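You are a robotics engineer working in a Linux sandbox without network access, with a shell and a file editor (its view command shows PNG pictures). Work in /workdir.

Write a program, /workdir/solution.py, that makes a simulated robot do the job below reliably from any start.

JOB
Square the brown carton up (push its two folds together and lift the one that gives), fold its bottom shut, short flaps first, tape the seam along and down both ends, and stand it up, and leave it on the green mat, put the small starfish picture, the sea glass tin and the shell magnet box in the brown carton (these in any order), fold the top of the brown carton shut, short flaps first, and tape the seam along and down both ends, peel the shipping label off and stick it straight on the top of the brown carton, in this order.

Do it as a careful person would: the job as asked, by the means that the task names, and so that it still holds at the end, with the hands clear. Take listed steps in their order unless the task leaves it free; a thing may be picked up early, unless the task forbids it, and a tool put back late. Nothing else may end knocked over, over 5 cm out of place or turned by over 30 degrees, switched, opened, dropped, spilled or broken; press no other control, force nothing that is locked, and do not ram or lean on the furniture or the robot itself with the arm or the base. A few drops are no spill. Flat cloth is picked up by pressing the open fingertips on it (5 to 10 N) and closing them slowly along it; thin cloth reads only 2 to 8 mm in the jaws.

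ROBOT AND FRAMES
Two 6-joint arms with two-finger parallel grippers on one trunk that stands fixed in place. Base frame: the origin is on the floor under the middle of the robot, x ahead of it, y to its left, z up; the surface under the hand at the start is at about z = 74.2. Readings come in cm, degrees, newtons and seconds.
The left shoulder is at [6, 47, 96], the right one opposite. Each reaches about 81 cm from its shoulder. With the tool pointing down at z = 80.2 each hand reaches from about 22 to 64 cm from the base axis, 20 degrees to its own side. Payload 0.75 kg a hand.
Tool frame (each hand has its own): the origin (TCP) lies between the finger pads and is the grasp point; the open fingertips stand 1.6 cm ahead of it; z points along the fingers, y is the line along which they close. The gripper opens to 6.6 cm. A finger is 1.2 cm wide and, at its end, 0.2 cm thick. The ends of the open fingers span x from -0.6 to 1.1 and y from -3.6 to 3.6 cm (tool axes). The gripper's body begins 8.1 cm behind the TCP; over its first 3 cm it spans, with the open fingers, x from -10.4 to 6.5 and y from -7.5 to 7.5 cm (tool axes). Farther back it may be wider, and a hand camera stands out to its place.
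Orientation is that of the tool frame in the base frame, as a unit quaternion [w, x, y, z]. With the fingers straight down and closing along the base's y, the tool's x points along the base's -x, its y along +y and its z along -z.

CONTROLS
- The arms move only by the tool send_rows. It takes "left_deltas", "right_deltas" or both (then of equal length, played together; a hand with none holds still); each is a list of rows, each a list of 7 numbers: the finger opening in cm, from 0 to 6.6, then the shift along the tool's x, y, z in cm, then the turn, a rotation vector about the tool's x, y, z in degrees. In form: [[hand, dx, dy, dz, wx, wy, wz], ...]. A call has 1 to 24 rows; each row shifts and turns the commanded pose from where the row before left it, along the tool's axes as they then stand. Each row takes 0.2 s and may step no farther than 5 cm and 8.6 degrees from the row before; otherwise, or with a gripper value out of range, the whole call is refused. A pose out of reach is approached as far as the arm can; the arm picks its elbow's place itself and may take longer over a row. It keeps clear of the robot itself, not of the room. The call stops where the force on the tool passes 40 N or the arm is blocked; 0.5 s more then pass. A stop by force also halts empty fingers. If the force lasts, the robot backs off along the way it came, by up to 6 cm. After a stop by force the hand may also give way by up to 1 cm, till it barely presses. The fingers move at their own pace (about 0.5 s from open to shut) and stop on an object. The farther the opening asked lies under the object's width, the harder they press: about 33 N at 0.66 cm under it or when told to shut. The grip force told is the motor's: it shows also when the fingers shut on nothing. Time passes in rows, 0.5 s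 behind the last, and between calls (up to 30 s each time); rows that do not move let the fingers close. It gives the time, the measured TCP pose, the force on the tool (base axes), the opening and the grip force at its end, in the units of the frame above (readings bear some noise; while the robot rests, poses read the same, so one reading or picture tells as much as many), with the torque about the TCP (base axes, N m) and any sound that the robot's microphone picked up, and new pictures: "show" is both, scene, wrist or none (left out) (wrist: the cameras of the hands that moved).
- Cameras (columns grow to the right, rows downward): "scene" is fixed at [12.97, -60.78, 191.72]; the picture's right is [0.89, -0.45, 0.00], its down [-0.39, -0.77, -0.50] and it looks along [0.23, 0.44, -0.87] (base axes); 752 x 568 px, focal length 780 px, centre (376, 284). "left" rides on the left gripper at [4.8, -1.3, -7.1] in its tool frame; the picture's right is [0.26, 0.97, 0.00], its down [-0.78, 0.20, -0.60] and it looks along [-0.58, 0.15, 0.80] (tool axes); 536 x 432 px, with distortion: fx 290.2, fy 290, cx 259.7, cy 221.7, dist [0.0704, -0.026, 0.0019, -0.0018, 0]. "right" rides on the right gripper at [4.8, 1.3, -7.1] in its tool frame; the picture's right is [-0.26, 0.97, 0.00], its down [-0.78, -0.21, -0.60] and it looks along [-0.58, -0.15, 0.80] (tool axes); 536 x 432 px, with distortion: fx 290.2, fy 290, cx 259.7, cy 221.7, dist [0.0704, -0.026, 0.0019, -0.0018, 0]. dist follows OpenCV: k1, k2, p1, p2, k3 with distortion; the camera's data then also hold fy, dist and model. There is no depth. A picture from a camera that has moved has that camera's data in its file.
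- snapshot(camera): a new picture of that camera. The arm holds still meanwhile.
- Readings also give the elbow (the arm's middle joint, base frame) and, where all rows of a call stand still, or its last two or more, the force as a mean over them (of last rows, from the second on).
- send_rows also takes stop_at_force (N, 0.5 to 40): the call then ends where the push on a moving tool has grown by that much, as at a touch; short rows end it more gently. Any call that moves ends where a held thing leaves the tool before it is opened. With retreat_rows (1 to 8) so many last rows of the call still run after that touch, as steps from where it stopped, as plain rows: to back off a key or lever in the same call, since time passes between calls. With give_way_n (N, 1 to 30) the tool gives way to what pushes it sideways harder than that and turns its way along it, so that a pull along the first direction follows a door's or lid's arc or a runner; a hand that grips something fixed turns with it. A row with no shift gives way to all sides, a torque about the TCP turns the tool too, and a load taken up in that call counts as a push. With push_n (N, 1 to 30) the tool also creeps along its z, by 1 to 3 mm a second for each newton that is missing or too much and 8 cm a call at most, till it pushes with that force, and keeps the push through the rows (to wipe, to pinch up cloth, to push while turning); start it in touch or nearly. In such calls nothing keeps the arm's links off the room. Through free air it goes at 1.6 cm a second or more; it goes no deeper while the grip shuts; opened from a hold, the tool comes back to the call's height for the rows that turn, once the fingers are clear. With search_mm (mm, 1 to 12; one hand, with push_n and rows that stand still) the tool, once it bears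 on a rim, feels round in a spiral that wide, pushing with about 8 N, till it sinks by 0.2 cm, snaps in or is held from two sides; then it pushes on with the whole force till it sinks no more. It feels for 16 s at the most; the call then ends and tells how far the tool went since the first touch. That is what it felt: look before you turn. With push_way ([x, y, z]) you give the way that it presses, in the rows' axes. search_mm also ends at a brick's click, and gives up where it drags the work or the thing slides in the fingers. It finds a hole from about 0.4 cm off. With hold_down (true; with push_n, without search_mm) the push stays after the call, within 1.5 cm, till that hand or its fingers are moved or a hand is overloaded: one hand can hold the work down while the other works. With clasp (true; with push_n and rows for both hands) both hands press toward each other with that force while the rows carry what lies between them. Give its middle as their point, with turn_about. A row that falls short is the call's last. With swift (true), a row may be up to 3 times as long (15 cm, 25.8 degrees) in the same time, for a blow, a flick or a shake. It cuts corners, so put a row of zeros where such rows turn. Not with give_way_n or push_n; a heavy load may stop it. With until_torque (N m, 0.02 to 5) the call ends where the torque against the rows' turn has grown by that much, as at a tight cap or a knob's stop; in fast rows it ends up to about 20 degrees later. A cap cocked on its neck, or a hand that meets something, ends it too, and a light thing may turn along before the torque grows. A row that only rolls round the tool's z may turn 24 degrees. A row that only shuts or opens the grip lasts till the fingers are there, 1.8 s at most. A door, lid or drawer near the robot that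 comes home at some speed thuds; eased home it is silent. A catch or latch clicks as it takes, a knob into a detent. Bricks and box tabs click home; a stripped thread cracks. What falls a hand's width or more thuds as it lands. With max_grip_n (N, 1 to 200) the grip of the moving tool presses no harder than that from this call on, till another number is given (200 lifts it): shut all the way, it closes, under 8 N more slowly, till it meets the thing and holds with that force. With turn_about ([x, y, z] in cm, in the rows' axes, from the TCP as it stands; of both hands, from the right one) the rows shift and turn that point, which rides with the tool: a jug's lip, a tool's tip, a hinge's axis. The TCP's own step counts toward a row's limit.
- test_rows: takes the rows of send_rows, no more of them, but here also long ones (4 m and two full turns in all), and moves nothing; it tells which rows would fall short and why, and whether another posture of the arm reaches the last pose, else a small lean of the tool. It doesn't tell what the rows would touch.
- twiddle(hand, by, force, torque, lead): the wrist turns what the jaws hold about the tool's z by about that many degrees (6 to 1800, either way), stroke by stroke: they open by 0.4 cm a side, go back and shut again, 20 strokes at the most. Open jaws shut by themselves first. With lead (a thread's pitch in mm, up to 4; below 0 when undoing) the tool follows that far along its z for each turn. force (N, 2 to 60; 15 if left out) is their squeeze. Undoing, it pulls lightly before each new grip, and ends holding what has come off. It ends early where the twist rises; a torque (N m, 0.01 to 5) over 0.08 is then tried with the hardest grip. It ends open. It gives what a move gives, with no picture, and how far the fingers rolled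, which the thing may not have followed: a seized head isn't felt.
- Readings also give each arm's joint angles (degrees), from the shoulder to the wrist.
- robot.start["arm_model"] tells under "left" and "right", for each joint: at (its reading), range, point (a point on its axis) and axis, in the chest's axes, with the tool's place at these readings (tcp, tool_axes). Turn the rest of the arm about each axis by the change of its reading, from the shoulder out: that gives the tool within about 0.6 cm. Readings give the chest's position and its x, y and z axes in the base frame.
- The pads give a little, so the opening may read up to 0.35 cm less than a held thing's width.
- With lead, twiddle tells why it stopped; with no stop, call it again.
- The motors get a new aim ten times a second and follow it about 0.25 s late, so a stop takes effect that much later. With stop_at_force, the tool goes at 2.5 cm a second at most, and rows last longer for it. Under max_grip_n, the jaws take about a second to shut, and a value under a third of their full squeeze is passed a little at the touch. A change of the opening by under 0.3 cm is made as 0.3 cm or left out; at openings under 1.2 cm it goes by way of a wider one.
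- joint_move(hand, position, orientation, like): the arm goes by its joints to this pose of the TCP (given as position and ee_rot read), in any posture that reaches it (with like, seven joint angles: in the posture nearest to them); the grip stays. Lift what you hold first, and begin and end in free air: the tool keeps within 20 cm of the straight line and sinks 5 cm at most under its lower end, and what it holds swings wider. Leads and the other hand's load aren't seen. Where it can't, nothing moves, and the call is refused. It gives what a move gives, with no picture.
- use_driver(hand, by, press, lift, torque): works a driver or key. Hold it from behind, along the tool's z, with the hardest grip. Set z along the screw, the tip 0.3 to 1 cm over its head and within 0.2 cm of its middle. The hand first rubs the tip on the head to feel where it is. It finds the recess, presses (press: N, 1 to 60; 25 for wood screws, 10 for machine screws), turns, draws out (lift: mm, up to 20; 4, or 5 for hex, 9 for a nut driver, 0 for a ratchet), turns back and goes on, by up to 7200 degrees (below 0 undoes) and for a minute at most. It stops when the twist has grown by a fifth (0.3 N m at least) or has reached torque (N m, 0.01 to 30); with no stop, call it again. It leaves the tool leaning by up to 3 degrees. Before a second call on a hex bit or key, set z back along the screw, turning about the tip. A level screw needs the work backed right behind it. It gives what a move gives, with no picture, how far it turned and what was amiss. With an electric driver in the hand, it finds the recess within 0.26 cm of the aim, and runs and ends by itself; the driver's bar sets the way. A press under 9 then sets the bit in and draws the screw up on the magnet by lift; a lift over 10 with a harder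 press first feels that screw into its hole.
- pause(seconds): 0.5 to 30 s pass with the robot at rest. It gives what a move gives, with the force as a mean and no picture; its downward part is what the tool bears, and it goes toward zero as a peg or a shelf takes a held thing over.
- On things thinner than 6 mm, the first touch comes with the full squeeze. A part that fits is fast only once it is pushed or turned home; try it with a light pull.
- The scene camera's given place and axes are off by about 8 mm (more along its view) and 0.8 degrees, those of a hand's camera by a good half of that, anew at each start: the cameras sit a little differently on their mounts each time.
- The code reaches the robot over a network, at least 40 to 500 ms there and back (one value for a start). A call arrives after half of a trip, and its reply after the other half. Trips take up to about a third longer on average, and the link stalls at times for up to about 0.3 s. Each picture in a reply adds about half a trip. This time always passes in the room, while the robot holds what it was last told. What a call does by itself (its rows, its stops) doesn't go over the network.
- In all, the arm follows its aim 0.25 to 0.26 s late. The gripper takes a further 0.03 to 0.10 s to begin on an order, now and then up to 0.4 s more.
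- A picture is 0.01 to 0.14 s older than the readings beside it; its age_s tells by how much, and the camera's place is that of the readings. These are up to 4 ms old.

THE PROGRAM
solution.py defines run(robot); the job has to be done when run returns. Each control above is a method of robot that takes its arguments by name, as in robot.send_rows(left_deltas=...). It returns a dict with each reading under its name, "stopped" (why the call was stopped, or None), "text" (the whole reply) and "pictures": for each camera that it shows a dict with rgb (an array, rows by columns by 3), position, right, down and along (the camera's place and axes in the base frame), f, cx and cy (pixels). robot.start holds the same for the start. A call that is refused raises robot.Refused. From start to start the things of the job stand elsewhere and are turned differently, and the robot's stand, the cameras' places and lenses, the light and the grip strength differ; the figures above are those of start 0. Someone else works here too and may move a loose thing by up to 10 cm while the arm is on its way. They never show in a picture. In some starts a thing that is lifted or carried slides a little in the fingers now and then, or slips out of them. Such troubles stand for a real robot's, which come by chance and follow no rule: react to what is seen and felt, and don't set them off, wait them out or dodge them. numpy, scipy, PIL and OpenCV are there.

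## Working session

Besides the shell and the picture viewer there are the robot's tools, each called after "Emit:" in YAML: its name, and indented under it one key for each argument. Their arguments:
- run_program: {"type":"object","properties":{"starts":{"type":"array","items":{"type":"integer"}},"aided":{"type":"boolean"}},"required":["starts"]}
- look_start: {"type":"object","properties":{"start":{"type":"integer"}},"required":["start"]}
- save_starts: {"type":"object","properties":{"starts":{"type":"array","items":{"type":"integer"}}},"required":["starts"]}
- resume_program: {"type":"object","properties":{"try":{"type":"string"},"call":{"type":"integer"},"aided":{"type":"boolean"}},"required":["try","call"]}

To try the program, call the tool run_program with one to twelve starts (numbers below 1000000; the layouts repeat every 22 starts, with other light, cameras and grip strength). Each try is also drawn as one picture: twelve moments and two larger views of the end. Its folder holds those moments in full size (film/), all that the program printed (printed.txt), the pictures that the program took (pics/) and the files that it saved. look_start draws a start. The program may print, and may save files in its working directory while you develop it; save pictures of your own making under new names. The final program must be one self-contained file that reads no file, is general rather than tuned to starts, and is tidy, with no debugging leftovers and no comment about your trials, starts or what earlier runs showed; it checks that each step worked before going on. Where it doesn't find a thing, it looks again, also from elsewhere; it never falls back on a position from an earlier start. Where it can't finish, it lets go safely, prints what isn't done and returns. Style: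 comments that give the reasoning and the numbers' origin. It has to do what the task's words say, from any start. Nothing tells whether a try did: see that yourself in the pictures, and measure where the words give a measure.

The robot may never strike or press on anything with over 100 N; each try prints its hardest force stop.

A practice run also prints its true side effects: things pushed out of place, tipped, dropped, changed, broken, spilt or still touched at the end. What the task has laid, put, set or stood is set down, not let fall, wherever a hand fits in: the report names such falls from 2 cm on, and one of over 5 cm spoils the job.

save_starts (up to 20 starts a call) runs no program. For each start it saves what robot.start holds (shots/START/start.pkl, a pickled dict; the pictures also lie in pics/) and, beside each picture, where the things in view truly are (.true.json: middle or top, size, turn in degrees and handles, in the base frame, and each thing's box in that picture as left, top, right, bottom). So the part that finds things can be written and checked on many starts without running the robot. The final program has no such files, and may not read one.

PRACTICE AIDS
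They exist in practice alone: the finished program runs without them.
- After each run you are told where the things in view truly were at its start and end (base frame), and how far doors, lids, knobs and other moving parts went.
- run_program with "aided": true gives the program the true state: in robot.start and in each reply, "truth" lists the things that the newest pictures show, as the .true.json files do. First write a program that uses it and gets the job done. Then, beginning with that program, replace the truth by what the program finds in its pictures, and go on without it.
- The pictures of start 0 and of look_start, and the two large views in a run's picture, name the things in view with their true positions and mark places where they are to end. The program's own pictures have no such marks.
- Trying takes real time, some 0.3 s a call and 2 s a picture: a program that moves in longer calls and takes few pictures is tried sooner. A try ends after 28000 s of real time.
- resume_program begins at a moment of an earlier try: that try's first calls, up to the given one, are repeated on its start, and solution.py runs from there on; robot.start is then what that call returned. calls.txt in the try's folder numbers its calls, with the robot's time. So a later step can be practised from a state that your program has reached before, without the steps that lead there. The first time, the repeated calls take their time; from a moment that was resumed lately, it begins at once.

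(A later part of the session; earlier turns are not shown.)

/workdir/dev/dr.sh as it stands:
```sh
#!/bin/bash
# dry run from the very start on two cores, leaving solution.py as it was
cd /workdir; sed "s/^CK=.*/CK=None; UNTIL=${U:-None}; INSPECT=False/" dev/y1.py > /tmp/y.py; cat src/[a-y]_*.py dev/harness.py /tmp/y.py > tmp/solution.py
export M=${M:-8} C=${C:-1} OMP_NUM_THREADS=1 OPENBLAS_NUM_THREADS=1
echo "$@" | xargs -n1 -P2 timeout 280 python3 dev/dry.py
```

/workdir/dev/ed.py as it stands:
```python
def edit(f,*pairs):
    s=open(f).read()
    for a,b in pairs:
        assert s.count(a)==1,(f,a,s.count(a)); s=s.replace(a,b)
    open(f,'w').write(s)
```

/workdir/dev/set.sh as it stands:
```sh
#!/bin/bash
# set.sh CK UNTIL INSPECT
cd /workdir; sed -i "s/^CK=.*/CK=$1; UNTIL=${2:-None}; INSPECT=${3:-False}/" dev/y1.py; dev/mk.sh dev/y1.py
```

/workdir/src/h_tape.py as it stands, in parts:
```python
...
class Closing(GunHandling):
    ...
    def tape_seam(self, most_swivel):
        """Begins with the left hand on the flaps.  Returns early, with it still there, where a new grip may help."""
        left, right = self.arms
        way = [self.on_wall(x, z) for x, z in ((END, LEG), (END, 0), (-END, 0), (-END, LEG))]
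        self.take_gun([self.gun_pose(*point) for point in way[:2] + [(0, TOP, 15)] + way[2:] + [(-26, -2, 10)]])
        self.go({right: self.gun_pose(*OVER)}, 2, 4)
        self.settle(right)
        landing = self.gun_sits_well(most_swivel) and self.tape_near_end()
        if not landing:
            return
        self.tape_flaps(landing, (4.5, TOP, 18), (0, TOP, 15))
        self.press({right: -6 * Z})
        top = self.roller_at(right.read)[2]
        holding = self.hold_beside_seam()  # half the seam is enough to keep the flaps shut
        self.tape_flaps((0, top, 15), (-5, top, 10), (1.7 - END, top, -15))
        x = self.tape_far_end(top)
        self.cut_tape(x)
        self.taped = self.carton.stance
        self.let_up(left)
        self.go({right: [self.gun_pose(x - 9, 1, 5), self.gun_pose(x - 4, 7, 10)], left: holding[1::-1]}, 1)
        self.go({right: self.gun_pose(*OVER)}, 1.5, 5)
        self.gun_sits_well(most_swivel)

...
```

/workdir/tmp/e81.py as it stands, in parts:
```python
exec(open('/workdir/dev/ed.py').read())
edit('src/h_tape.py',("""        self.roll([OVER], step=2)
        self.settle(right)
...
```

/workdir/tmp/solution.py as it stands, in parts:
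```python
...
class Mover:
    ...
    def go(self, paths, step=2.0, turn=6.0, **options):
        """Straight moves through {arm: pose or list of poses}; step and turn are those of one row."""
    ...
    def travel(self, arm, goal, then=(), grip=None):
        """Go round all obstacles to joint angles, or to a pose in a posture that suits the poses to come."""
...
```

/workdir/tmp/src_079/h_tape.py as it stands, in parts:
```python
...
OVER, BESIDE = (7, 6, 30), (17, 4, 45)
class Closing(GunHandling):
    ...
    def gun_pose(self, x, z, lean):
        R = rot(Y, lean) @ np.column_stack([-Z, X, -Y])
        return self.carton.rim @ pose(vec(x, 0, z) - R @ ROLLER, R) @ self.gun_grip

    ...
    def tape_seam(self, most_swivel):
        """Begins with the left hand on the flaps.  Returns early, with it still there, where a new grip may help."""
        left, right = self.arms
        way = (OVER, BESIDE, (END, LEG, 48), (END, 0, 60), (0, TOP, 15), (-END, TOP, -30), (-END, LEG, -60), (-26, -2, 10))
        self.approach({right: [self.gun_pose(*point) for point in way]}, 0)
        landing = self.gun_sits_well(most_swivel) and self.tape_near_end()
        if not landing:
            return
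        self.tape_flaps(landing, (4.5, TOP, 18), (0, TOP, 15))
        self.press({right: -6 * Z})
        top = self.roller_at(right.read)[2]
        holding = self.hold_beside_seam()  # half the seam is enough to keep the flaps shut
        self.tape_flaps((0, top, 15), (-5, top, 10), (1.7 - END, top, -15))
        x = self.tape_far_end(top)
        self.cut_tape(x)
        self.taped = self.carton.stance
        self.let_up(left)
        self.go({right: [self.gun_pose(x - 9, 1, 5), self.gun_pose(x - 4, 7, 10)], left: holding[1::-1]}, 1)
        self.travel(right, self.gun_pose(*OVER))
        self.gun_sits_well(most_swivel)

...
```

```bash
cd /workdir; python3 - <<'EOF'
exec(open('/workdir/dev/ed.py').read())
edit('src/h_tape.py',("        self.go({right: self.gun_pose(*OVER)}, 1.5, 5)\n","        self.travel(right, self.gun_pose(*OVER))\n"))
EOF
D=2 C=-3 dev/dr.sh 15 17 18 19; dev/set.sh None None False; tail -2 solution.py
```

```text
15 13s cpu == end call 475 t 1106 tw 2 2 2 2 0 6 4 6 7 5 6 square_up.go.l:4/0.6/s67 square_up.press.l:8/4.0/s67 stand_on_top.go.l:7/4.9/s27 stand_on_top.set_grip.l:7/6.4/s52 fold_shut.fold_short_f.l:4/11.5/s50
17 16s cpu == end call 530 t 1213 tw 2 3 3 2 0 7 2 2 2 fold_shut.fold_short_f.l:7/11.5/s49 fold_shut.fold_short_f.r:2/11.5/s41
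18 11s cpu == end call 465 t 1097 tw 2 3 4 4 7 1 2 
19 12s cpu == end call 483 t 1118 tw 3 3 2 0 7 5 7 7 9 4 
EXP={}
CK=None; UNTIL=None; INSPECT=False
```

Emit:
run_program:
  starts: [29,30,31,37,55,57,10,35,39,44,36,41]
  aided: true

```text
start 29: the program ran to its end; ended at 775 s after 391 calls; force stops 0; side effects: order gun is still touched; picture: runs/081_start29/film.png
truly, at the start (base frame, cm): brown carton middle [47.6, -3.5, 74.4], turned -98.0 degrees; green mat top [47.8, -6.5, 74.2], turned -90.0 degrees; small starfish picture middle [34.0, 24.7, 75.6], turned -88.0 degrees; brown carton inside top [43.4, -2.9, 82.0], turned -98.0 degrees; sea glass tin middle [33.1, 36.7, 75.8], turned 51.0 degrees; shell magnet box middle [43.6, 24.9, 75.6], turned -105.0 degrees; shipping label middle [67.3, 18.4, 81.5], turned -74.0 degrees; brown carton back bottom flap middle [37.0, -17.1, 75.3], turned to 0.0 degrees (shut 90.0, open 0.0); brown carton front bottom flap middle [39.0, -2.3, 74.4], turned to 0.0 degrees (shut 90.0, open 0.0); brown carton left bottom flap middle [39.9, 1.1, 75.0], turned to 0.0 degrees (shut 90.0, open 0.0); brown carton back wall middle [45.5, -18.3, 75.3], turned to 178.0 degrees (shut 90.0, open 0.0); brown carton left wall middle [48.1, 0.0, 75.0], turned to 2.0 degrees (shut 90.0, open 0.0); brown carton back top flap middle [54.1, -19.5, 75.3], turned to 0.0 degrees (shut 90.0, open 0.0); brown carton front top flap middle [56.1, -4.7, 74.4], turned to 0.0 degrees (shut 90.0, open 0.0); brown carton left top flap middle [56.2, -1.1, 75.0], turned to 0.0 degrees (shut 90.0, open 0.0); blue tape gun middle [49.0, -42.3, 76.9], turned 17.0 degrees
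truly, at the end (base frame, cm): brown carton middle [36.1, -11.8, 86.6], turned -50.0 degrees; green mat top [47.8, -6.5, 74.2], turned -90.0 degrees; small starfish picture middle [34.0, 24.7, 75.6], turned -88.0 degrees; brown carton inside top [41.9, -6.9, 90.8], turned -50.0 degrees; sea glass tin middle [33.1, 36.7, 75.8], turned 51.0 degrees; shell magnet box middle [43.6, 24.9, 75.6], turned -105.0 degrees; shipping label middle [67.3, 18.4, 81.5], turned -74.0 degrees; blue tape gun middle [34.1, 14.8, 121.4], turned -47.0 degrees; brown carton back bottom flap middle [45.1, -4.6, 91.4], turned to 90.3 degrees (shut 90.0, open 0.0); brown carton left bottom flap middle [37.2, -1.4, 91.0], turned to 90.0 degrees (shut 90.0, open 0.0); brown carton back wall middle [48.0, -2.1, 86.6], turned to 91.3 degrees (shut 90.0, open 0.0); brown carton left wall middle [34.8, 1.5, 86.6], turned to 88.7 degrees (shut 90.0, open 0.0); brown carton front bottom flap middle [39.0, -9.4, 91.4], turned to 90.2 degrees (shut 90.0, open 0.0); brown carton right bottom flap middle [46.8, -12.5, 91.0], turned to 90.0 degrees (shut 90.0, open 0.0); brown carton back top flap middle [47.9, -2.2, 78.0], turned to 0.7 degrees (shut 90.0, open 0.0); brown carton right wall middle [49.3, -15.5, 86.6], turned to 88.7 degrees (shut 90.0, open 0.0)
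truly, parts that move: brown carton back bottom flap turns from 90 (shut) to 0 (open) degrees: 0 at the start, -4.5 to 90.3 on the way, 90.3 at the end; brown carton front bottom flap turns from 90 (shut) to 0 (open) degrees: 0 at the start, -2.6 to 90.3 on the way, 90.2 at the end; brown carton left bottom flap turns from 90 (shut) to 0 (open) degrees: 0 at the start, -1.8 to 141.4 on the way, 90 at the end; brown carton back wall turns from 90 (shut) to 0 (open) degrees: 178 at the start, 55.3 to 178 on the way, 91.3 at the end; brown carton left wall turns from 90 (shut) to 0 (open) degrees: 2 at the start, 2 to 124.7 on the way, 88.7 at the end; brown carton back top flap turns from 90 (shut) to 0 (open) degrees: 0 at the start, -2.8 to 1.3 on the way, 0.7 at the end; brown carton front top flap turns from 90 (shut) to 0 (open) degrees: 0 at the start, 0 to 4.6 on the way, 0.8 at the end; brown carton left top flap turns from 90 (shut) to 0 (open) degrees: 0 at the start, 0 to 0 on the way, 0 at the end
Trouble on the way to fold: the roller has caught.
Trouble on the way to fold: the arm was stopped: stopped in row 7 (right hand): the arm was blocked; the commanded pose is now the measured one.
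Trouble on the way to fold: the arm was stopped: stopped in row 6 (right hand): the arm was blocked; the commanded pose is now the measured one.
Trouble on the way to fold: the arm was stopped: stopped in row 6 (right hand): the arm was blocked; the commanded pose is now the measured one.

start 30: the program ran to its end; ended at 343 s after 167 calls; force stops 3, the hardest at 62 N; side effects: none; picture: runs/081_start30/film.png
truly, at the start (base frame, cm): brown carton middle [43.1, -3.3, 74.4], turned -115.0 degrees; green mat top [42.8, -1.5, 74.2], turned -90.0 degrees; small starfish picture middle [38.7, 35.8, 75.6], turned 94.0 degrees; brown carton inside top [39.3, -1.5, 82.0], turned -115.0 degrees; sea glass tin middle [28.2, 27.5, 75.8], turned 57.0 degrees; shell magnet box middle [54.1, 34.1, 75.6], turned 95.0 degrees; shipping label middle [66.0, 25.1, 81.5], turned -74.0 degrees; brown carton front bottom flap middle [35.3, 0.4, 74.4], turned to 0.0 degrees (shut 90.0, open 0.0); brown carton left bottom flap middle [37.1, 3.4, 75.0], turned to 0.0 degrees (shut 90.0, open 0.0); brown carton back bottom flap middle [28.8, -13.1, 75.3], turned to 0.0 degrees (shut 90.0, open 0.0); brown carton left wall middle [44.6, -0.1, 75.0], turned to 2.0 degrees (shut 90.0, open 0.0); brown carton back wall middle [36.6, -16.8, 75.3], turned to 178.0 degrees (shut 90.0, open 0.0); brown carton right bottom flap middle [27.7, -16.5, 74.6], turned to -0.0 degrees (shut 90.0, open 0.0); brown carton right wall middle [35.1, -20.0, 74.6], turned to 2.0 degrees (shut 90.0, open 0.0); brown carton left top flap middle [52.0, -3.7, 75.0], turned to 0.0 degrees (shut 90.0, open 0.0); brown carton front top flap middle [50.8, -7.0, 74.4], turned to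 0.0 degrees (shut 90.0, open 0.0)
truly, at the end (base frame, cm): brown carton middle [41.9, -5.9, 74.4], turned -116.0 degrees; green mat top [42.8, -1.5, 74.2], turned -90.0 degrees; small starfish picture middle [38.7, 35.8, 75.6], turned 94.0 degrees; brown carton inside top [38.1, -4.0, 82.0], turned -116.0 degrees; sea glass tin middle [28.2, 27.5, 75.8], turned 57.0 degrees; shell magnet box middle [54.1, 34.1, 75.6], turned 95.0 degrees; shipping label middle [66.0, 25.1, 81.5], turned -74.0 degrees
truly, parts that move: brown carton front bottom flap turns from 90 (shut) to 0 (open) degrees: 0 at the start, 0 to 0.1 on the way, 0.1 at the end; brown carton left bottom flap turns from 90 (shut) to 0 (open) degrees: 0 at the start, 0 to 0 on the way, 0 at the end; brown carton back bottom flap turns from 90 (shut) to 0 (open) degrees: 0 at the start, 0 to 0 on the way, 0 at the end; brown carton left wall turns from 90 (shut) to 0 (open) degrees: 2 at the start, 2 to 2 on the way, 2 at the end; brown carton back wall turns from 90 (shut) to 0 (open) degrees: 178 at the start, 178 to 178 on the way, 178 at the end; brown carton right bottom flap turns from 90 (shut) to 0 (open) degrees: -0 at the start, -0 to -0 on the way, 0 at the end; brown carton right wall turns from 90 (shut) to 0 (open) degrees: 2 at the start, 2 to 2 on the way, 2 at the end; brown carton left top flap turns from 90 (shut) to 0 (open) degrees: 0 at the start, 0 to 0 on the way, 0 at the end
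Trouble on the way to square: the arm was stopped: stopped in row 3 (right hand): the force on the tool passed its limit at 53 N (the readings are from after the stop); the commanded pose is now the measured one.
Trouble on the way to square: the arm was stopped: stopped in row 3 (right hand): the force on the tool passed its limit at 62 N (the readings are from after the stop); the commanded pose is now the measured one.
Trouble on the way to square: the arm was stopped: stopped in row 3 (right hand): the force on the tool passed its limit at 52 N (the readings are from after the stop); the commanded pose is now the measured one.

start 31: the program ran to its end; ended at 1819 s after 1003 calls; force stops 0; side effects: none; picture: runs/081_start31/film.png
truly, at the start (base frame, cm): brown carton middle [39.0, 5.4, 74.4], turned -100.0 degrees; green mat top [37.8, -1.5, 74.2], turned -90.0 degrees; small starfish picture middle [23.9, 28.3, 75.6], turned 3.0 degrees; brown carton inside top [34.9, 6.1, 82.0], turned -100.0 degrees; sea glass tin middle [33.1, 40.5, 75.8], turned 101.0 degrees; shell magnet box middle [52.8, 42.5, 75.6], turned 115.0 degrees; shipping label middle [48.2, 29.4, 81.5], turned -91.0 degrees; brown carton front bottom flap middle [30.5, 6.9, 74.4], turned to 0.0 degrees (shut 90.0, open 0.0); brown carton left bottom flap middle [31.5, 10.3, 75.0], turned to 0.0 degrees (shut 90.0, open 0.0); brown carton back bottom flap middle [27.9, -7.9, 75.3], turned to 0.0 degrees (shut 90.0, open 0.0); brown carton left wall middle [39.6, 8.9, 75.0], turned to 2.0 degrees (shut 90.0, open 0.0); brown carton back wall middle [36.4, -9.4, 75.3], turned to 178.0 degrees (shut 90.0, open 0.0); brown carton right bottom flap middle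 [27.7, -11.4, 74.6], turned to -0.0 degrees (shut 90.0, open 0.0); brown carton right wall middle [35.8, -12.8, 74.6], turned to 2.0 degrees (shut 90.0, open 0.0); label feeder middle [50.8, 29.3, 77.7], turned -91.0 degrees; brown carton left top flap middle [47.7, 7.4, 75.0], turned to 0.0 degrees (shut 90.0, open 0.0)
truly, at the end (base frame, cm): brown carton middle [44.9, -1.8, 79.2], turned -46.0 degrees; green mat top [37.8, -1.5, 74.2], turned -90.0 degrees; small starfish picture middle [44.6, -12.1, 76.5], turned -137.0 degrees; brown carton inside top [39.3, -7.1, 75.0], turned -46.0 degrees; sea glass tin middle [39.3, -6.9, 76.4], turned -35.0 degrees; shell magnet box middle [34.2, -1.9, 76.5], turned -140.0 degrees; shipping label middle [48.2, 29.4, 81.5], turned -91.0 degrees
truly, parts that move: brown carton front bottom flap turns from 90 (shut) to 0 (open) degrees: 0 at the start, -3.3 to 90.3 on the way, 90 at the end; brown carton left bottom flap turns from 90 (shut) to 0 (open) degrees: 0 at the start, 0 to 144.1 on the way, 89.7 at the end; brown carton back bottom flap turns from 90 (shut) to 0 (open) degrees: 0 at the start, -4 to 90.3 on the way, 90 at the end; brown carton left wall turns from 90 (shut) to 0 (open) degrees: 2 at the start, 2 to 127 on the way, 89.4 at the end; brown carton back wall turns from 90 (shut) to 0 (open) degrees: 178 at the start, 53 to 178 on the way, 90.6 at the end; brown carton right bottom flap turns from 90 (shut) to 0 (open) degrees: -0 at the start, -1.2 to 143.8 on the way, 89.7 at the end; brown carton right wall turns from 90 (shut) to 0 (open) degrees: 2 at the start, 2 to 127 on the way, 89.4 at the end; brown carton left top flap turns from 90 (shut) to 0 (open) degrees: 0 at the start, -2.2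 to 135.5 on the way, 87.1 at the end
Trouble on the way to fold2: the tape has torn off.
Trouble on the way to fold2: the tape has torn off.
Trouble on the way to fold2: the tape has torn off.

start 37: the program ran to its end; ended at 784 s after 394 calls; force stops 0; side effects: order gun is still touched; picture: runs/081_start37/film.png
truly, at the start (base frame, cm): brown carton middle [44.1, -5.3, 74.4], turned -108.0 degrees; green mat top [47.8, -6.5, 74.2], turned -90.0 degrees; small starfish picture middle [44.9, 22.7, 75.6], turned -11.0 degrees; brown carton inside top [40.1, -4.0, 82.0], turned -108.0 degrees; sea glass tin middle [34.0, 24.7, 75.8], turned -68.0 degrees; shell magnet box middle [43.9, 32.1, 75.6], turned 165.0 degrees; shipping label middle [58.0, 25.9, 81.5], turned -56.0 degrees; label feeder middle [60.1, 27.3, 77.7], turned -56.0 degrees; brown carton front bottom flap middle [35.9, -2.6, 74.4], turned to 0.0 degrees (shut 90.0, open 0.0); brown carton back bottom flap middle [31.3, -16.9, 75.3], turned to 0.0 degrees (shut 90.0, open 0.0); brown carton left bottom flap middle [37.3, 0.6, 75.0], turned to 0.0 degrees (shut 90.0, open 0.0); brown carton right bottom flap middle [30.6, -20.3, 74.6], turned to -0.0 degrees (shut 90.0, open 0.0); brown carton left wall middle [45.2, -1.9, 75.0], turned to 2.0 degrees (shut 90.0, open 0.0); brown carton back wall middle [39.5, -19.5, 75.3], turned to 178.0 degrees (shut 90.0, open 0.0); brown carton right wall middle [38.4, -22.9, 74.6], turned to 2.0 degrees (shut 90.0, open 0.0); brown carton left top flap middle [53.0, -4.4, 75.0], turned to 0.0 degrees (shut 90.0, open 0.0)
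truly, at the end (base frame, cm): brown carton middle [36.2, -12.2, 86.6], turned -47.0 degrees; small starfish picture middle [44.9, 22.7, 75.6], turned -11.0 degrees; brown carton inside top [41.9, -7.0, 90.8], turned -47.0 degrees; sea glass tin middle [34.0, 24.7, 75.8], turned -68.0 degrees; shell magnet box middle [43.9, 32.1, 75.6], turned 165.0 degrees; shipping label middle [58.0, 25.9, 81.5], turned -56.0 degrees; blue tape gun middle [21.0, 12.2, 98.2], turned -149.0 degrees; brown carton back bottom flap middle [45.2, -4.8, 91.4], turned to 90.3 degrees (shut 90.0, open 0.0); brown carton left bottom flap middle [37.0, -1.9, 91.0], turned to 90.0 degrees (shut 90.0, open 0.0); brown carton back wall middle [48.0, -2.3, 86.6], turned to 92.6 degrees (shut 90.0, open 0.0); brown carton left wall middle [34.5, 1.0, 86.6], turned to 87.4 degrees (shut 90.0, open 0.0); brown carton front bottom flap middle [39.1, -9.6, 91.4], turned to 90.2 degrees (shut 90.0, open 0.0); brown carton right bottom flap middle [47.2, -12.5, 91.0], turned to 90.0 degrees (shut 90.0, open 0.0); brown carton left top flap middle [34.5, 1.0, 78.4], turned to 0.0 degrees (shut 90.0, open 0.0); brown carton back top flap middle [48.0, -2.2, 78.0], turned to -0.2 degrees (shut 90.0, open 0.0); label feeder middle [60.1, 27.3, 77.7], turned -56.0 degrees
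truly, parts that move: brown carton front bottom flap turns from 90 (shut) to 0 (open) degrees: 0 at the start, -3.7 to 90.4 on the way, 90.2 at the end; brown carton back bottom flap turns from 90 (shut) to 0 (open) degrees: 0 at the start, -4.6 to 90.3 on the way, 90.3 at the end; brown carton left bottom flap turns from 90 (shut) to 0 (open) degrees: 0 at the start, 0 to 90 on the way, 90 at the end; brown carton right bottom flap turns from 90 (shut) to 0 (open) degrees: -0 at the start, -0.2 to 144.5 on the way, 90 at the end; brown carton left wall turns from 90 (shut) to 0 (open) degrees: 2 at the start, 2 to 125.2 on the way, 87.4 at the end; brown carton back wall turns from 90 (shut) to 0 (open) degrees: 178 at the start, 54.8 to 178 on the way, 92.6 at the end; brown carton right wall turns from 90 (shut) to 0 (open) degrees: 2 at the start, 2 to 125.2 on the way, 87.4 at the end; brown carton left top flap turns from 90 (shut) to 0 (open) degrees: 0 at the start, 0 to 0 on the way, 0 at the end
Trouble on the way to fold: the roller has caught.
Trouble on the way to fold: the arm was stopped: stopped in row 6 (right hand): the arm was blocked; the commanded pose is now the measured one.
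Trouble on the way to fold: the arm was stopped: stopped in row 10 (right hand): the arm was blocked; the commanded pose is now the measured one.
Trouble on the way to fold: the arm was stopped: stopped in row 4 (right hand): the arm was blocked; the commanded pose is now the measured one.

start 55: the program ran to its end; ended at 412 s after 203 calls; force stops 3, the hardest at 43 N; side effects: none; picture: runs/081_start55/film.png
truly, at the start (base frame, cm): brown carton middle [46.2, -2.1, 74.4], turned -84.0 degrees; green mat top [47.8, -6.5, 74.2], turned -90.0 degrees; small starfish picture middle [49.4, 43.0, 75.6], turned -138.0 degrees; brown carton inside top [42.0, -2.6, 82.0], turned -84.0 degrees; sea glass tin middle [40.4, 26.8, 75.8], turned -147.0 degrees; shell magnet box middle [51.3, 27.5, 75.6], turned -33.0 degrees; shipping label middle [62.7, 25.6, 81.5], turned -68.0 degrees; brown carton left bottom flap middle [37.6, 0.5, 75.0], turned to 0.0 degrees (shut 90.0, open 0.0); brown carton front bottom flap middle [37.6, -3.0, 74.4], turned to 0.0 degrees (shut 90.0, open 0.0); brown carton back bottom flap middle [39.2, -17.9, 75.3], turned to 0.0 degrees (shut 90.0, open 0.0); brown carton left wall middle [45.8, 1.4, 75.0], turned to 2.0 degrees (shut 90.0, open 0.0); label feeder middle [65.1, 26.6, 77.7], turned -68.0 degrees; brown carton right bottom flap middle [40.0, -21.4, 74.6], turned to -0.0 degrees (shut 90.0, open 0.0); brown carton back wall middle [47.8, -17.0, 75.3], turned to 178.0 degrees (shut 90.0, open 0.0); brown carton left top flap middle [54.0, 2.3, 75.0], turned to 0.0 degrees (shut 90.0, open 0.0); brown carton right wall middle [48.2, -20.5, 74.6], turned to 2.0 degrees (shut 90.0, open 0.0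)
truly, at the end (base frame, cm): brown carton middle [44.5, 0.2, 74.4], turned -108.0 degrees; green mat top [47.8, -6.5, 74.2], turned -90.0 degrees; small starfish picture middle [49.4, 43.0, 75.6], turned -138.0 degrees; brown carton inside top [40.5, 1.5, 82.0], turned -108.0 degrees; sea glass tin middle [40.4, 26.8, 75.8], turned -147.0 degrees; shell magnet box middle [51.3, 27.5, 75.6], turned -33.0 degrees; shipping label middle [62.7, 25.6, 81.5], turned -68.0 degrees
truly, parts that move: brown carton left bottom flap turns from 90 (shut) to 0 (open) degrees: 0 at the start, 0 to 0.1 on the way, 0.1 at the end; brown carton front bottom flap turns from 90 (shut) to 0 (open) degrees: 0 at the start, 0 to 0.2 on the way, 0.1 at the end; brown carton back bottom flap turns from 90 (shut) to 0 (open) degrees: 0 at the start, 0 to 0.1 on the way, 0.1 at the end; brown carton left wall turns from 90 (shut) to 0 (open) degrees: 2 at the start, 2 to 3.6 on the way, 2 at the end; brown carton right bottom flap turns from 90 (shut) to 0 (open) degrees: -0 at the start, -0 to -0 on the way, -0 at the end; brown carton back wall turns from 90 (shut) to 0 (open) degrees: 178 at the start, 176.4 to 178 on the way, 178 at the end; brown carton left top flap turns from 90 (shut) to 0 (open) degrees: 0 at the start, 0 to 0.1 on the way, 0.1 at the end; brown carton right wall turns from 90 (shut) to 0 (open) degrees: 2 at the start, 2 to 3.6 on the way, 2 at the end
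Trouble on the way to square: the arm was stopped: stopped in row 4 (right hand): the force on the tool passed its limit at 42 N (the readings are from after the stop); the commanded pose is now the measured one.
Trouble on the way to square: the arm was stopped: stopped in row 5 (right hand): the force on the tool passed its limit at 43 N (the readings are from after the stop); the commanded pose is now the measured one.
Trouble on the way to square: the arm was stopped: stopped in row 3 (right hand): the force on the tool passed its limit at 43 N (the readings are from after the stop); the commanded pose is now the measured one.

start 57: the program ran to its end; ended at 1953 s after 1086 calls; force stops 0; side effects: none; picture: runs/081_start57/film.png
truly, at the start (base frame, cm): brown carton middle [38.5, 3.3, 74.4], turned -83.0 degrees; green mat top [37.8, -1.5, 74.2], turned -90.0 degrees; small starfish picture middle [36.7, 28.8, 75.6], turned 48.0 degrees; brown carton inside top [34.3, 2.8, 82.0], turned -83.0 degrees; sea glass tin middle [24.5, 46.6, 75.8], turned 160.0 degrees; shell magnet box middle [37.8, 42.9, 75.6], turned 3.0 degrees; shipping label middle [54.4, 30.7, 81.5], turned -97.0 degrees; brown carton front bottom flap middle [30.0, 2.2, 74.4], turned to 0.0 degrees (shut 90.0, open 0.0); brown carton left bottom flap middle [29.9, 5.7, 75.0], turned to 0.0 degrees (shut 90.0, open 0.0); brown carton back bottom flap middle [31.8, -12.7, 75.3], turned to 0.0 degrees (shut 90.0, open 0.0); brown carton left wall middle [38.1, 6.7, 75.0], turned to 2.0 degrees (shut 90.0, open 0.0); brown carton back wall middle [40.3, -11.6, 75.3], turned to 178.0 degrees (shut 90.0, open 0.0); brown carton left top flap middle [46.3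, 7.7, 75.0], turned to 0.0 degrees (shut 90.0, open 0.0); brown carton front top flap middle [47.1, 4.3, 74.4], turned to 0.0 degrees (shut 90.0, open 0.0); brown carton back top flap middle [48.9, -10.6, 75.3], turned to 0.0 degrees (shut 90.0, open 0.0); label feeder middle [57.0, 30.4, 77.7], turned -97.0 degrees
truly, at the end (base frame, cm): brown carton middle [43.0, 2.6, 79.2], turned -57.0 degrees; shipping label middle [36.4, -1.7, 84.2], turned -146.0 degrees
truly, parts that move: brown carton front bottom flap turns from 90 (shut) to 0 (open) degrees: 0 at the start, -4.2 to 90.3 on the way, 90 at the end; brown carton left bottom flap turns from 90 (shut) to 0 (open) degrees: 0 at the start, -0.4 to 142.6 on the way, 89.7 at the end; brown carton back bottom flap turns from 90 (shut) to 0 (open) degrees: 0 at the start, -5.3 to 90.3 on the way, 90 at the end; brown carton left wall turns from 90 (shut) to 0 (open) degrees: 2 at the start, 2 to 126.1 on the way, 89.2 at the end; brown carton back wall turns from 90 (shut) to 0 (open) degrees: 178 at the start, 53.9 to 178 on the way, 90.8 at the end; brown carton left top flap turns from 90 (shut) to 0 (open) degrees: 0 at the start, -0.7 to 135.4 on the way, 89.9 at the end; brown carton front top flap turns from 90 (shut) to 0 (open) degrees: 0 at the start, -105.7 to 90.3 on the way, 90.2 at the end; brown carton back top flap turns from 90 (shut) to 0 (open) degrees: 0 at the start, -106.1 to 90.3 on the way, 90.1 at the end
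Trouble on the way to fold2: the tape has torn off.

start 10: the program ran to its end; ended at 1800 s after 980 calls; force stops 0; side effects: none; picture: runs/081_start10/film.png
truly, at the start (base frame, cm): brown carton middle [47.2, -1.3, 74.4], turned -96.0 degrees; green mat top [47.8, -6.5, 74.2], turned -90.0 degrees; small starfish picture middle [47.0, 25.7, 75.6], turned -17.0 degrees; brown carton inside top [43.0, -0.9, 82.0], turned -96.0 degrees; sea glass tin middle [65.1, 40.3, 75.8], turned 73.0 degrees; shell magnet box middle [38.4, 36.3, 75.6], turned 125.0 degrees; shipping label middle [60.0, 26.4, 81.5], turned -97.0 degrees; brown carton back bottom flap middle [37.0, -15.3, 75.3], turned to 0.0 degrees (shut 90.0, open 0.0); brown carton front bottom flap middle [38.6, -0.4, 74.4], turned to 0.0 degrees (shut 90.0, open 0.0); brown carton left bottom flap middle [39.4, 3.1, 75.0], turned to 0.0 degrees (shut 90.0, open 0.0); label feeder middle [62.6, 26.0, 77.7], turned -97.0 degrees; brown carton back wall middle [45.6, -16.2, 75.3], turned to 178.0 degrees (shut 90.0, open 0.0); brown carton left wall middle [47.6, 2.2, 75.0], turned to 2.0 degrees (shut 90.0, open 0.0); brown carton back top flap middle [54.2, -17.2, 75.3], turned to 0.0 degrees (shut 90.0, open 0.0); brown carton front top flap middle [55.8, -2.3, 74.4], turned to 0.0 degrees (shut 90.0, open 0.0); brown carton left top flap middle [55.8, 1.3, 75.0], turned to 0.0 degrees (shut 90.0, open 0.0)
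truly, at the end (base frame, cm): shipping label middle [46.5, -6.5, 84.2], turned -148.0 degrees
truly, parts that move: brown carton back bottom flap turns from 90 (shut) to 0 (open) degrees: 0 at the start, -5.7 to 90.3 on the way, 90 at the end; brown carton front bottom flap turns from 90 (shut) to 0 (open) degrees: 0 at the start, -2.4 to 90.3 on the way, 90 at the end; brown carton left bottom flap turns from 90 (shut) to 0 (open) degrees: 0 at the start, -1 to 143.2 on the way, 89.7 at the end; brown carton back wall turns from 90 (shut) to 0 (open) degrees: 178 at the start, 54 to 178 on the way, 91 at the end; brown carton left wall turns from 90 (shut) to 0 (open) degrees: 2 at the start, 2 to 126 on the way, 89 at the end; brown carton back top flap turns from 90 (shut) to 0 (open) degrees: 0 at the start, -109.4 to 90.3 on the way, 90.1 at the end; brown carton front top flap turns from 90 (shut) to 0 (open) degrees: 0 at the start, -106.9 to 90.3 on the way, 90.2 at the end; brown carton left top flap turns from 90 (shut) to 0 (open) degrees: 0 at the start, -0.4 to 135.5 on the way, 89.9 at the end

start 35: the program ran to its end; ended at 2174 s after 1090 calls; force stops 0; side effects: none; picture: runs/081_start35/film.png
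truly, at the start (base frame, cm): brown carton middle [38.5, 3.3, 74.4], turned -83.0 degrees; green mat top [37.8, -1.5, 74.2], turned -90.0 degrees; small starfish picture middle [36.7, 28.8, 75.6], turned 48.0 degrees; brown carton inside top [34.3, 2.8, 82.0], turned -83.0 degrees; sea glass tin middle [24.5, 46.6, 75.8], turned 160.0 degrees; shell magnet box middle [37.8, 42.9, 75.6], turned 3.0 degrees; shipping label middle [54.4, 30.7, 81.5], turned -97.0 degrees; brown carton left bottom flap middle [29.9, 5.7, 75.0], turned to 0.0 degrees (shut 90.0, open 0.0); brown carton front bottom flap middle [30.0, 2.2, 74.4], turned to 0.0 degrees (shut 90.0, open 0.0); brown carton left wall middle [38.1, 6.7, 75.0], turned to 2.0 degrees (shut 90.0, open 0.0); brown carton back bottom flap middle [31.8, -12.7, 75.3], turned to 0.0 degrees (shut 90.0, open 0.0); brown carton back wall middle [40.3, -11.6, 75.3], turned to 178.0 degrees (shut 90.0, open 0.0); brown carton left top flap middle [46.3, 7.7, 75.0], turned to 0.0 degrees (shut 90.0, open 0.0); brown carton front top flap middle [47.1, 4.3, 74.4], turned to 0.0 degrees (shut 90.0, open 0.0); brown carton back top flap middle [48.9, -10.6, 75.3], turned to 0.0 degrees (shut 90.0, open 0.0); label feeder middle [57.0, 30.4, 77.7], turned -97.0 degrees
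truly, at the end (base frame, cm): brown carton middle [39.4, -6.9, 79.2], turned -39.0 degrees; green mat top [37.8, -1.5, 74.2], turned -90.0 degrees; small starfish picture middle [40.9, -17.0, 76.5], turned -131.0 degrees; sea glass tin middle [35.3, -12.9, 76.4], turned -27.0 degrees; shell magnet box middle [30.1, -8.5, 76.5], turned 48.0 degrees; shipping label middle [54.4, 30.7, 81.5], turned -97.0 degrees
truly, parts that move: brown carton left bottom flap turns from 90 (shut) to 0 (open) degrees: 0 at the start, -1.7 to 142.5 on the way, 89.7 at the end; brown carton front bottom flap turns from 90 (shut) to 0 (open) degrees: 0 at the start, -3.1 to 90.3 on the way, 90 at the end; brown carton left wall turns from 90 (shut) to 0 (open) degrees: 2 at the start, 2 to 127.1 on the way, 89.4 at the end; brown carton back bottom flap turns from 90 (shut) to 0 (open) degrees: 0 at the start, -5.4 to 90.3 on the way, 90 at the end; brown carton back wall turns from 90 (shut) to 0 (open) degrees: 178 at the start, 52.9 to 178 on the way, 90.6 at the end; brown carton left top flap turns from 90 (shut) to 0 (open) degrees: 0 at the start, -0.5 to 135.5 on the way, 90 at the end; brown carton front top flap turns from 90 (shut) to 0 (open) degrees: 0 at the start, -110.5 to 90.3 on the way, 90.3 at the end; brown carton back top flap turns from 90 (shut) to 0 (open) degrees: 0 at the start, -108.4 to 90.4 on the way, 89.9 at the end
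Trouble on the way to fold2: the tape has torn off.
Trouble on the way to fold2: the tape has torn off.
Trouble on the way to fold2: the tape has torn off.

start 39: the program ran to its end; ended at 301 s after 141 calls; force stops 1, the hardest at 43 N; side effects: none; picture: runs/081_start39/film.png
truly, at the start (base frame, cm): brown carton middle [46.0, -0.2, 74.4], turned -97.0 degrees; green mat top [47.8, -6.5, 74.2], turned -90.0 degrees; small starfish picture middle [65.2, 37.0, 75.6], turned -107.0 degrees; brown carton inside top [41.8, 0.4, 82.0], turned -97.0 degrees; sea glass tin middle [31.9, 31.3, 75.8], turned -121.0 degrees; shell magnet box middle [50.1, 37.3, 75.6], turned 76.0 degrees; shipping label middle [69.1, 20.8, 81.5], turned -96.0 degrees; brown carton back bottom flap middle [35.6, -14.0, 75.3], turned to 0.0 degrees (shut 90.0, open 0.0); brown carton front bottom flap middle [37.4, 0.9, 74.4], turned to 0.0 degrees (shut 90.0, open 0.0); brown carton left bottom flap middle [38.2, 4.3, 75.0], turned to 0.0 degrees (shut 90.0, open 0.0); brown carton right bottom flap middle [35.6, -17.5, 74.6], turned to -0.0 degrees (shut 90.0, open 0.0); brown carton back wall middle [44.2, -15.0, 75.3], turned to 178.0 degrees (shut 90.0, open 0.0); brown carton left wall middle [46.4, 3.3, 75.0], turned to 2.0 degrees (shut 90.0, open 0.0); brown carton right wall middle [43.8, -18.5, 74.6], turned to 2.0 degrees (shut 90.0, open 0.0); brown carton back top flap middle [52.8, -16.1, 75.3], turned to 0.0 degrees (shut 90.0, open 0.0); brown carton left top flap middle [54.6, 2.3, 75.0], turned to 0.0 degrees (shut 90.0, open 0.0)
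truly, at the end (base frame, cm): green mat top [47.8, -6.5, 74.2], turned -90.0 degrees; small starfish picture middle [65.3, 36.8, 75.6], turned -109.0 degrees; brown carton inside top [47.3, 62.4, 81.8], turned -47.0 degrees; sea glass tin middle [31.9, 31.3, 75.8], turned -121.0 degrees; shell magnet box middle [50.1, 37.4, 75.6], turned 76.0 degrees; shipping label middle [69.1, 20.8, 81.5], turned -96.0 degrees; brown carton left bottom flap middle [42.0, 62.2, 74.8], turned to 0.3 degrees (shut 90.0, open 0.0); brown carton left wall middle [48.0, 67.8, 74.8], turned to 2.0 degrees (shut 90.0, open 0.0); brown carton front bottom flap middle [44.1, 59.4, 74.2], turned to 0.1 degrees (shut 90.0, open 0.0); brown carton left top flap middle [54.1, 73.5, 74.8], turned to 0.2 degrees (shut 90.0, open 0.0); brown carton front top flap middle [56.7, 71.1, 74.2], turned to 0.1 degrees (shut 90.0, open 0.0)
truly, parts that move: brown carton back bottom flap turns from 90 (shut) to 0 (open) degrees: 0 at the start, -1.3 to 0 on the way, -0.2 at the end; brown carton front bottom flap turns from 90 (shut) to 0 (open) degrees: 0 at the start, 0 to 0.1 on the way, 0.1 at the end; brown carton left bottom flap turns from 90 (shut) to 0 (open) degrees: 0 at the start, 0 to 0.3 on the way, 0.3 at the end; brown carton right bottom flap turns from 90 (shut) to 0 (open) degrees: -0 at the start, -0 to 1.6 on the way, 0.3 at the end; brown carton back wall turns from 90 (shut) to 0 (open) degrees: 178 at the start, 175.9 to 178 on the way, 178 at the end; brown carton left wall turns from 90 (shut) to 0 (open) degrees: 2 at the start, 2 to 4.1 on the way, 2 at the end; brown carton right wall turns from 90 (shut) to 0 (open) degrees: 2 at the start, 2 to 4.1 on the way, 2 at the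 end; brown carton back top flap turns from 90 (shut) to 0 (open) degrees: 0 at the start, 0 to 0.3 on the way, 0.3 at the end
Trouble on the way to square: the arm was stopped: stopped in row 5 (right hand): the force on the tool passed its limit at 43 N (the readings are from after the stop); the commanded pose is now the measured one.
Trouble on the way to square: the path is out of the right arm's range.
Trouble on the way to square: the path is out of the right arm's range.

start 44: the program ran to its end; ended at 2006 s after 1110 calls; force stops 1, the hardest at 52 N; side effects: none; picture: runs/081_start44/film.png
truly, at the start (base frame, cm): brown carton middle [41.6, -6.6, 74.4], turned -109.0 degrees; green mat top [42.8, -1.5, 74.2], turned -90.0 degrees; small starfish picture middle [30.9, 25.2, 75.6], turned -174.0 degrees; brown carton inside top [37.6, -5.3, 82.0], turned -109.0 degrees; sea glass tin middle [45.2, 34.5, 75.8], turned -127.0 degrees; shell magnet box middle [35.5, 41.8, 75.6], turned -58.0 degrees; shipping label middle [62.9, 25.7, 81.5], turned -67.0 degrees; brown carton left bottom flap middle [34.9, -0.7, 75.0], turned to 0.0 degrees (shut 90.0, open 0.0); brown carton front bottom flap middle [33.4, -3.9, 74.4], turned to 0.0 degrees (shut 90.0, open 0.0); brown carton left wall middle [42.7, -3.3, 75.0], turned to 2.0 degrees (shut 90.0, open 0.0); brown carton back bottom flap middle [28.6, -18.1, 75.3], turned to 0.0 degrees (shut 90.0, open 0.0); brown carton back wall middle [36.8, -20.8, 75.3], turned to 178.0 degrees (shut 90.0, open 0.0); brown carton left top flap middle [50.5, -5.9, 75.0], turned to 0.0 degrees (shut 90.0, open 0.0); brown carton front top flap middle [49.8, -9.4, 74.4], turned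 to 0.0 degrees (shut 90.0, open 0.0); brown carton back top flap middle [45.0, -23.6, 75.3], turned to 0.0 degrees (shut 90.0, open 0.0); label feeder middle [65.3, 26.7, 77.7], turned -67.0 degrees
truly, at the end (base frame, cm): brown carton middle [47.7, 3.3, 79.2], turned -56.0 degrees; shipping label middle [41.8, -1.8, 84.2], turned -147.0 degrees
truly, parts that move: brown carton left bottom flap turns from 90 (shut) to 0 (open) degrees: 0 at the start, 0 to 145.5 on the way, 89.7 at the end; brown carton front bottom flap turns from 90 (shut) to 0 (open) degrees: 0 at the start, -5.5 to 90.3 on the way, 90.1 at the end; brown carton left wall turns from 90 (shut) to 0 (open) degrees: 2 at the start, 2 to 127 on the way, 89.1 at the end; brown carton back bottom flap turns from 90 (shut) to 0 (open) degrees: 0 at the start, -5.7 to 90.3 on the way, 90 at the end; brown carton back wall turns from 90 (shut) to 0 (open) degrees: 178 at the start, 53 to 178 on the way, 90.9 at the end; brown carton left top flap turns from 90 (shut) to 0 (open) degrees: 0 at the start, -1.1 to 135.4 on the way, 89.9 at the end; brown carton front top flap turns from 90 (shut) to 0 (open) degrees: 0 at the start, -105.2 to 90.3 on the way, 90.2 at the end; brown carton back top flap turns from 90 (shut) to 0 (open) degrees: 0 at the start, -111.5 to 90.3 on the way, 90.2 at the end
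Trouble on the way to square: the arm was stopped: stopped in row 3 (right hand): the force on the tool passed its limit at 52 N (the readings are from after the stop); the commanded pose is now the measured one.
Trouble on the way to fold2: the tape has torn off.

start 36: the program ran to its end; ended at 2022 s after 1009 calls; force stops 1, the hardest at 43 N; side effects: none; picture: runs/081_start36/film.png
truly, at the start (base frame, cm): brown carton middle [39.8, -3.3, 74.4], turned -93.0 degrees; green mat top [42.8, -1.5, 74.2], turned -90.0 degrees; small starfish picture middle [26.0, 40.8, 75.6], turned 90.0 degrees; brown carton inside top [35.6, -3.1, 82.0], turned -93.0 degrees; sea glass tin middle [29.5, 30.0, 75.8], turned -157.0 degrees; shell magnet box middle [58.7, 40.2, 75.6], turned -13.0 degrees; shipping label middle [58.2, 28.5, 81.5], turned -95.0 degrees; brown carton left bottom flap middle [31.8, 0.6, 75.0], turned to 0.0 degrees (shut 90.0, open 0.0); brown carton front bottom flap middle [31.2, -2.9, 74.4], turned to 0.0 degrees (shut 90.0, open 0.0); brown carton left wall middle [40.0, 0.2, 75.0], turned to 2.0 degrees (shut 90.0, open 0.0); brown carton back bottom flap middle [30.5, -17.9, 75.3], turned to 0.0 degrees (shut 90.0, open 0.0); label feeder middle [60.8, 28.2, 77.7], turned -95.0 degrees; brown carton left top flap middle [48.2, -0.2, 75.0], turned to 0.0 degrees (shut 90.0, open 0.0); brown carton back wall middle [39.1, -18.3, 75.3], turned to 178.0 degrees (shut 90.0, open 0.0); brown carton front top flap middle [48.5, -3.7, 74.4], turned to 0.0 degrees (shut 90.0, open 0.0); brown carton right bottom flap middle [30.7, -21.4, 74.6], turned to -0.0 degrees (shut 90.0, open 0.0)
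truly, at the end (base frame, cm): brown carton middle [45.6, -3.1, 79.2], turned -46.0 degrees; green mat top [42.8, -1.5, 74.2], turned -90.0 degrees; small starfish picture middle [45.1, -12.9, 76.5], turned 43.0 degrees; brown carton inside top [40.1, -8.5, 75.0], turned -46.0 degrees; sea glass tin middle [39.5, -8.2, 76.3], turned 70.0 degrees; shell magnet box middle [35.5, -2.7, 76.5], turned -148.0 degrees; shipping label middle [58.2, 28.5, 81.5], turned -95.0 degrees
truly, parts that move: brown carton left bottom flap turns from 90 (shut) to 0 (open) degrees: 0 at the start, -0.8 to 143.5 on the way, 89.7 at the end; brown carton front bottom flap turns from 90 (shut) to 0 (open) degrees: 0 at the start, -2.3 to 90.3 on the way, 90 at the end; brown carton left wall turns from 90 (shut) to 0 (open) degrees: 2 at the start, 2 to 127.6 on the way, 89.9 at the end; brown carton back bottom flap turns from 90 (shut) to 0 (open) degrees: 0 at the start, -4.6 to 90.3 on the way, 90 at the end; brown carton left top flap turns from 90 (shut) to 0 (open) degrees: 0 at the start, -1.3 to 135.4 on the way, 86.5 at the end; brown carton back wall turns from 90 (shut) to 0 (open) degrees: 178 at the start, 52.4 to 178 on the way, 90.1 at the end; brown carton front top flap turns from 90 (shut) to 0 (open) degrees: 0 at the start, -110.8 to 90.3 on the way, 45.1 at the end; brown carton right bottom flap turns from 90 (shut) to 0 (open) degrees: -0 at the start, -1.5 to 143.1 on the way, 89.7 at the end
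Trouble on the way to square: the arm was stopped: stopped in row 4 (right hand): the force on the tool passed its limit at 43 N (the readings are from after the stop); the commanded pose is now the measured one.
Trouble on the way to fold2: the tape has torn off.
Trouble on the way to fold2: the tape has torn off.
Trouble on the way to fold2: the tape has torn off.

start 41: the program ran to its end; ended at 2033 s after 953 calls; force stops 1, the hardest at 55 N; side effects: none; picture: runs/081_start41/film.png
truly, at the start (base frame, cm): brown carton middle [46.4, 6.1, 74.4], turned -113.0 degrees; green mat top [42.8, -1.5, 74.2], turned -90.0 degrees; small starfish picture middle [43.0, 29.3, 75.6], turned -148.0 degrees; brown carton inside top [42.5, 7.7, 82.0], turned -113.0 degrees; sea glass tin middle [34.6, 41.6, 75.8], turned 145.0 degrees; shell magnet box middle [29.5, 25.5, 75.6], turned 100.0 degrees; shipping label middle [58.1, 30.9, 81.5], turned -81.0 degrees; brown carton back bottom flap middle [32.5, -4.3, 75.3], turned to 0.0 degrees (shut 90.0, open 0.0); brown carton right bottom flap middle [31.5, -7.7, 74.6], turned to -0.0 degrees (shut 90.0, open 0.0); brown carton back wall middle [40.5, -7.7, 75.3], turned to 178.0 degrees (shut 90.0, open 0.0); brown carton right wall middle [39.1, -11.0, 74.6], turned to 2.0 degrees (shut 90.0, open 0.0); brown carton front bottom flap middle [38.4, 9.5, 74.4], turned to 0.0 degrees (shut 90.0, open 0.0); brown carton left bottom flap middle [40.2, 12.5, 75.0], turned to 0.0 degrees (shut 90.0, open 0.0); brown carton back top flap middle [48.4, -11.1, 75.3], turned to 0.0 degrees (shut 90.0, open 0.0); brown carton left wall middle [47.7, 9.3, 75.0], turned to 2.0 degrees (shut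 90.0, open 0.0); brown carton right top flap middle [46.7, -14.2, 74.6], turned to -0.0 degrees (shut 90.0, open 0.0)
truly, at the end (base frame, cm): brown carton middle [45.5, -2.3, 79.2], turned -47.0 degrees; green mat top [42.8, -1.5, 74.2], turned -90.0 degrees; small starfish picture middle [44.9, -12.4, 76.5], turned -137.0 degrees; brown carton inside top [39.9, -7.6, 75.0], turned -47.0 degrees; sea glass tin middle [39.5, -7.3, 76.3], turned 0.0 degrees; shell magnet box middle [34.7, -2.5, 76.5], turned -137.0 degrees; shipping label middle [58.1, 30.9, 81.5], turned -81.0 degrees
truly, parts that move: brown carton back bottom flap turns from 90 (shut) to 0 (open) degrees: 0 at the start, -4.4 to 90.3 on the way, 90 at the end; brown carton right bottom flap turns from 90 (shut) to 0 (open) degrees: -0 at the start, -1.5 to 143.6 on the way, 89.7 at the end; brown carton back wall turns from 90 (shut) to 0 (open) degrees: 178 at the start, 53.3 to 178 on the way, 90.3 at the end; brown carton right wall turns from 90 (shut) to 0 (open) degrees: 2 at the start, 2 to 126.7 on the way, 89.7 at the end; brown carton front bottom flap turns from 90 (shut) to 0 (open) degrees: 0 at the start, -3.2 to 90.3 on the way, 90 at the end; brown carton left bottom flap turns from 90 (shut) to 0 (open) degrees: 0 at the start, -0.4 to 142.9 on the way, 89.7 at the end; brown carton back top flap turns from 90 (shut) to 0 (open) degrees: 0 at the start, -109.7 to 90.3 on the way, 45.8 at the end; brown carton left wall turns from 90 (shut) to 0 (open) degrees: 2 at the start, 2 to 126.7 on the way, 89.7 at the end
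Trouble on the way to square: the arm was stopped: stopped in row 3 (right hand): the force on the tool passed its limit at 55 N (the readings are from after the stop); the commanded pose is now the measured one.
Trouble on the way to fold2: the tape has torn off.
Trouble on the way to fold2: the tape has torn off.
Trouble on the way to fold2: the tape has torn off.
```

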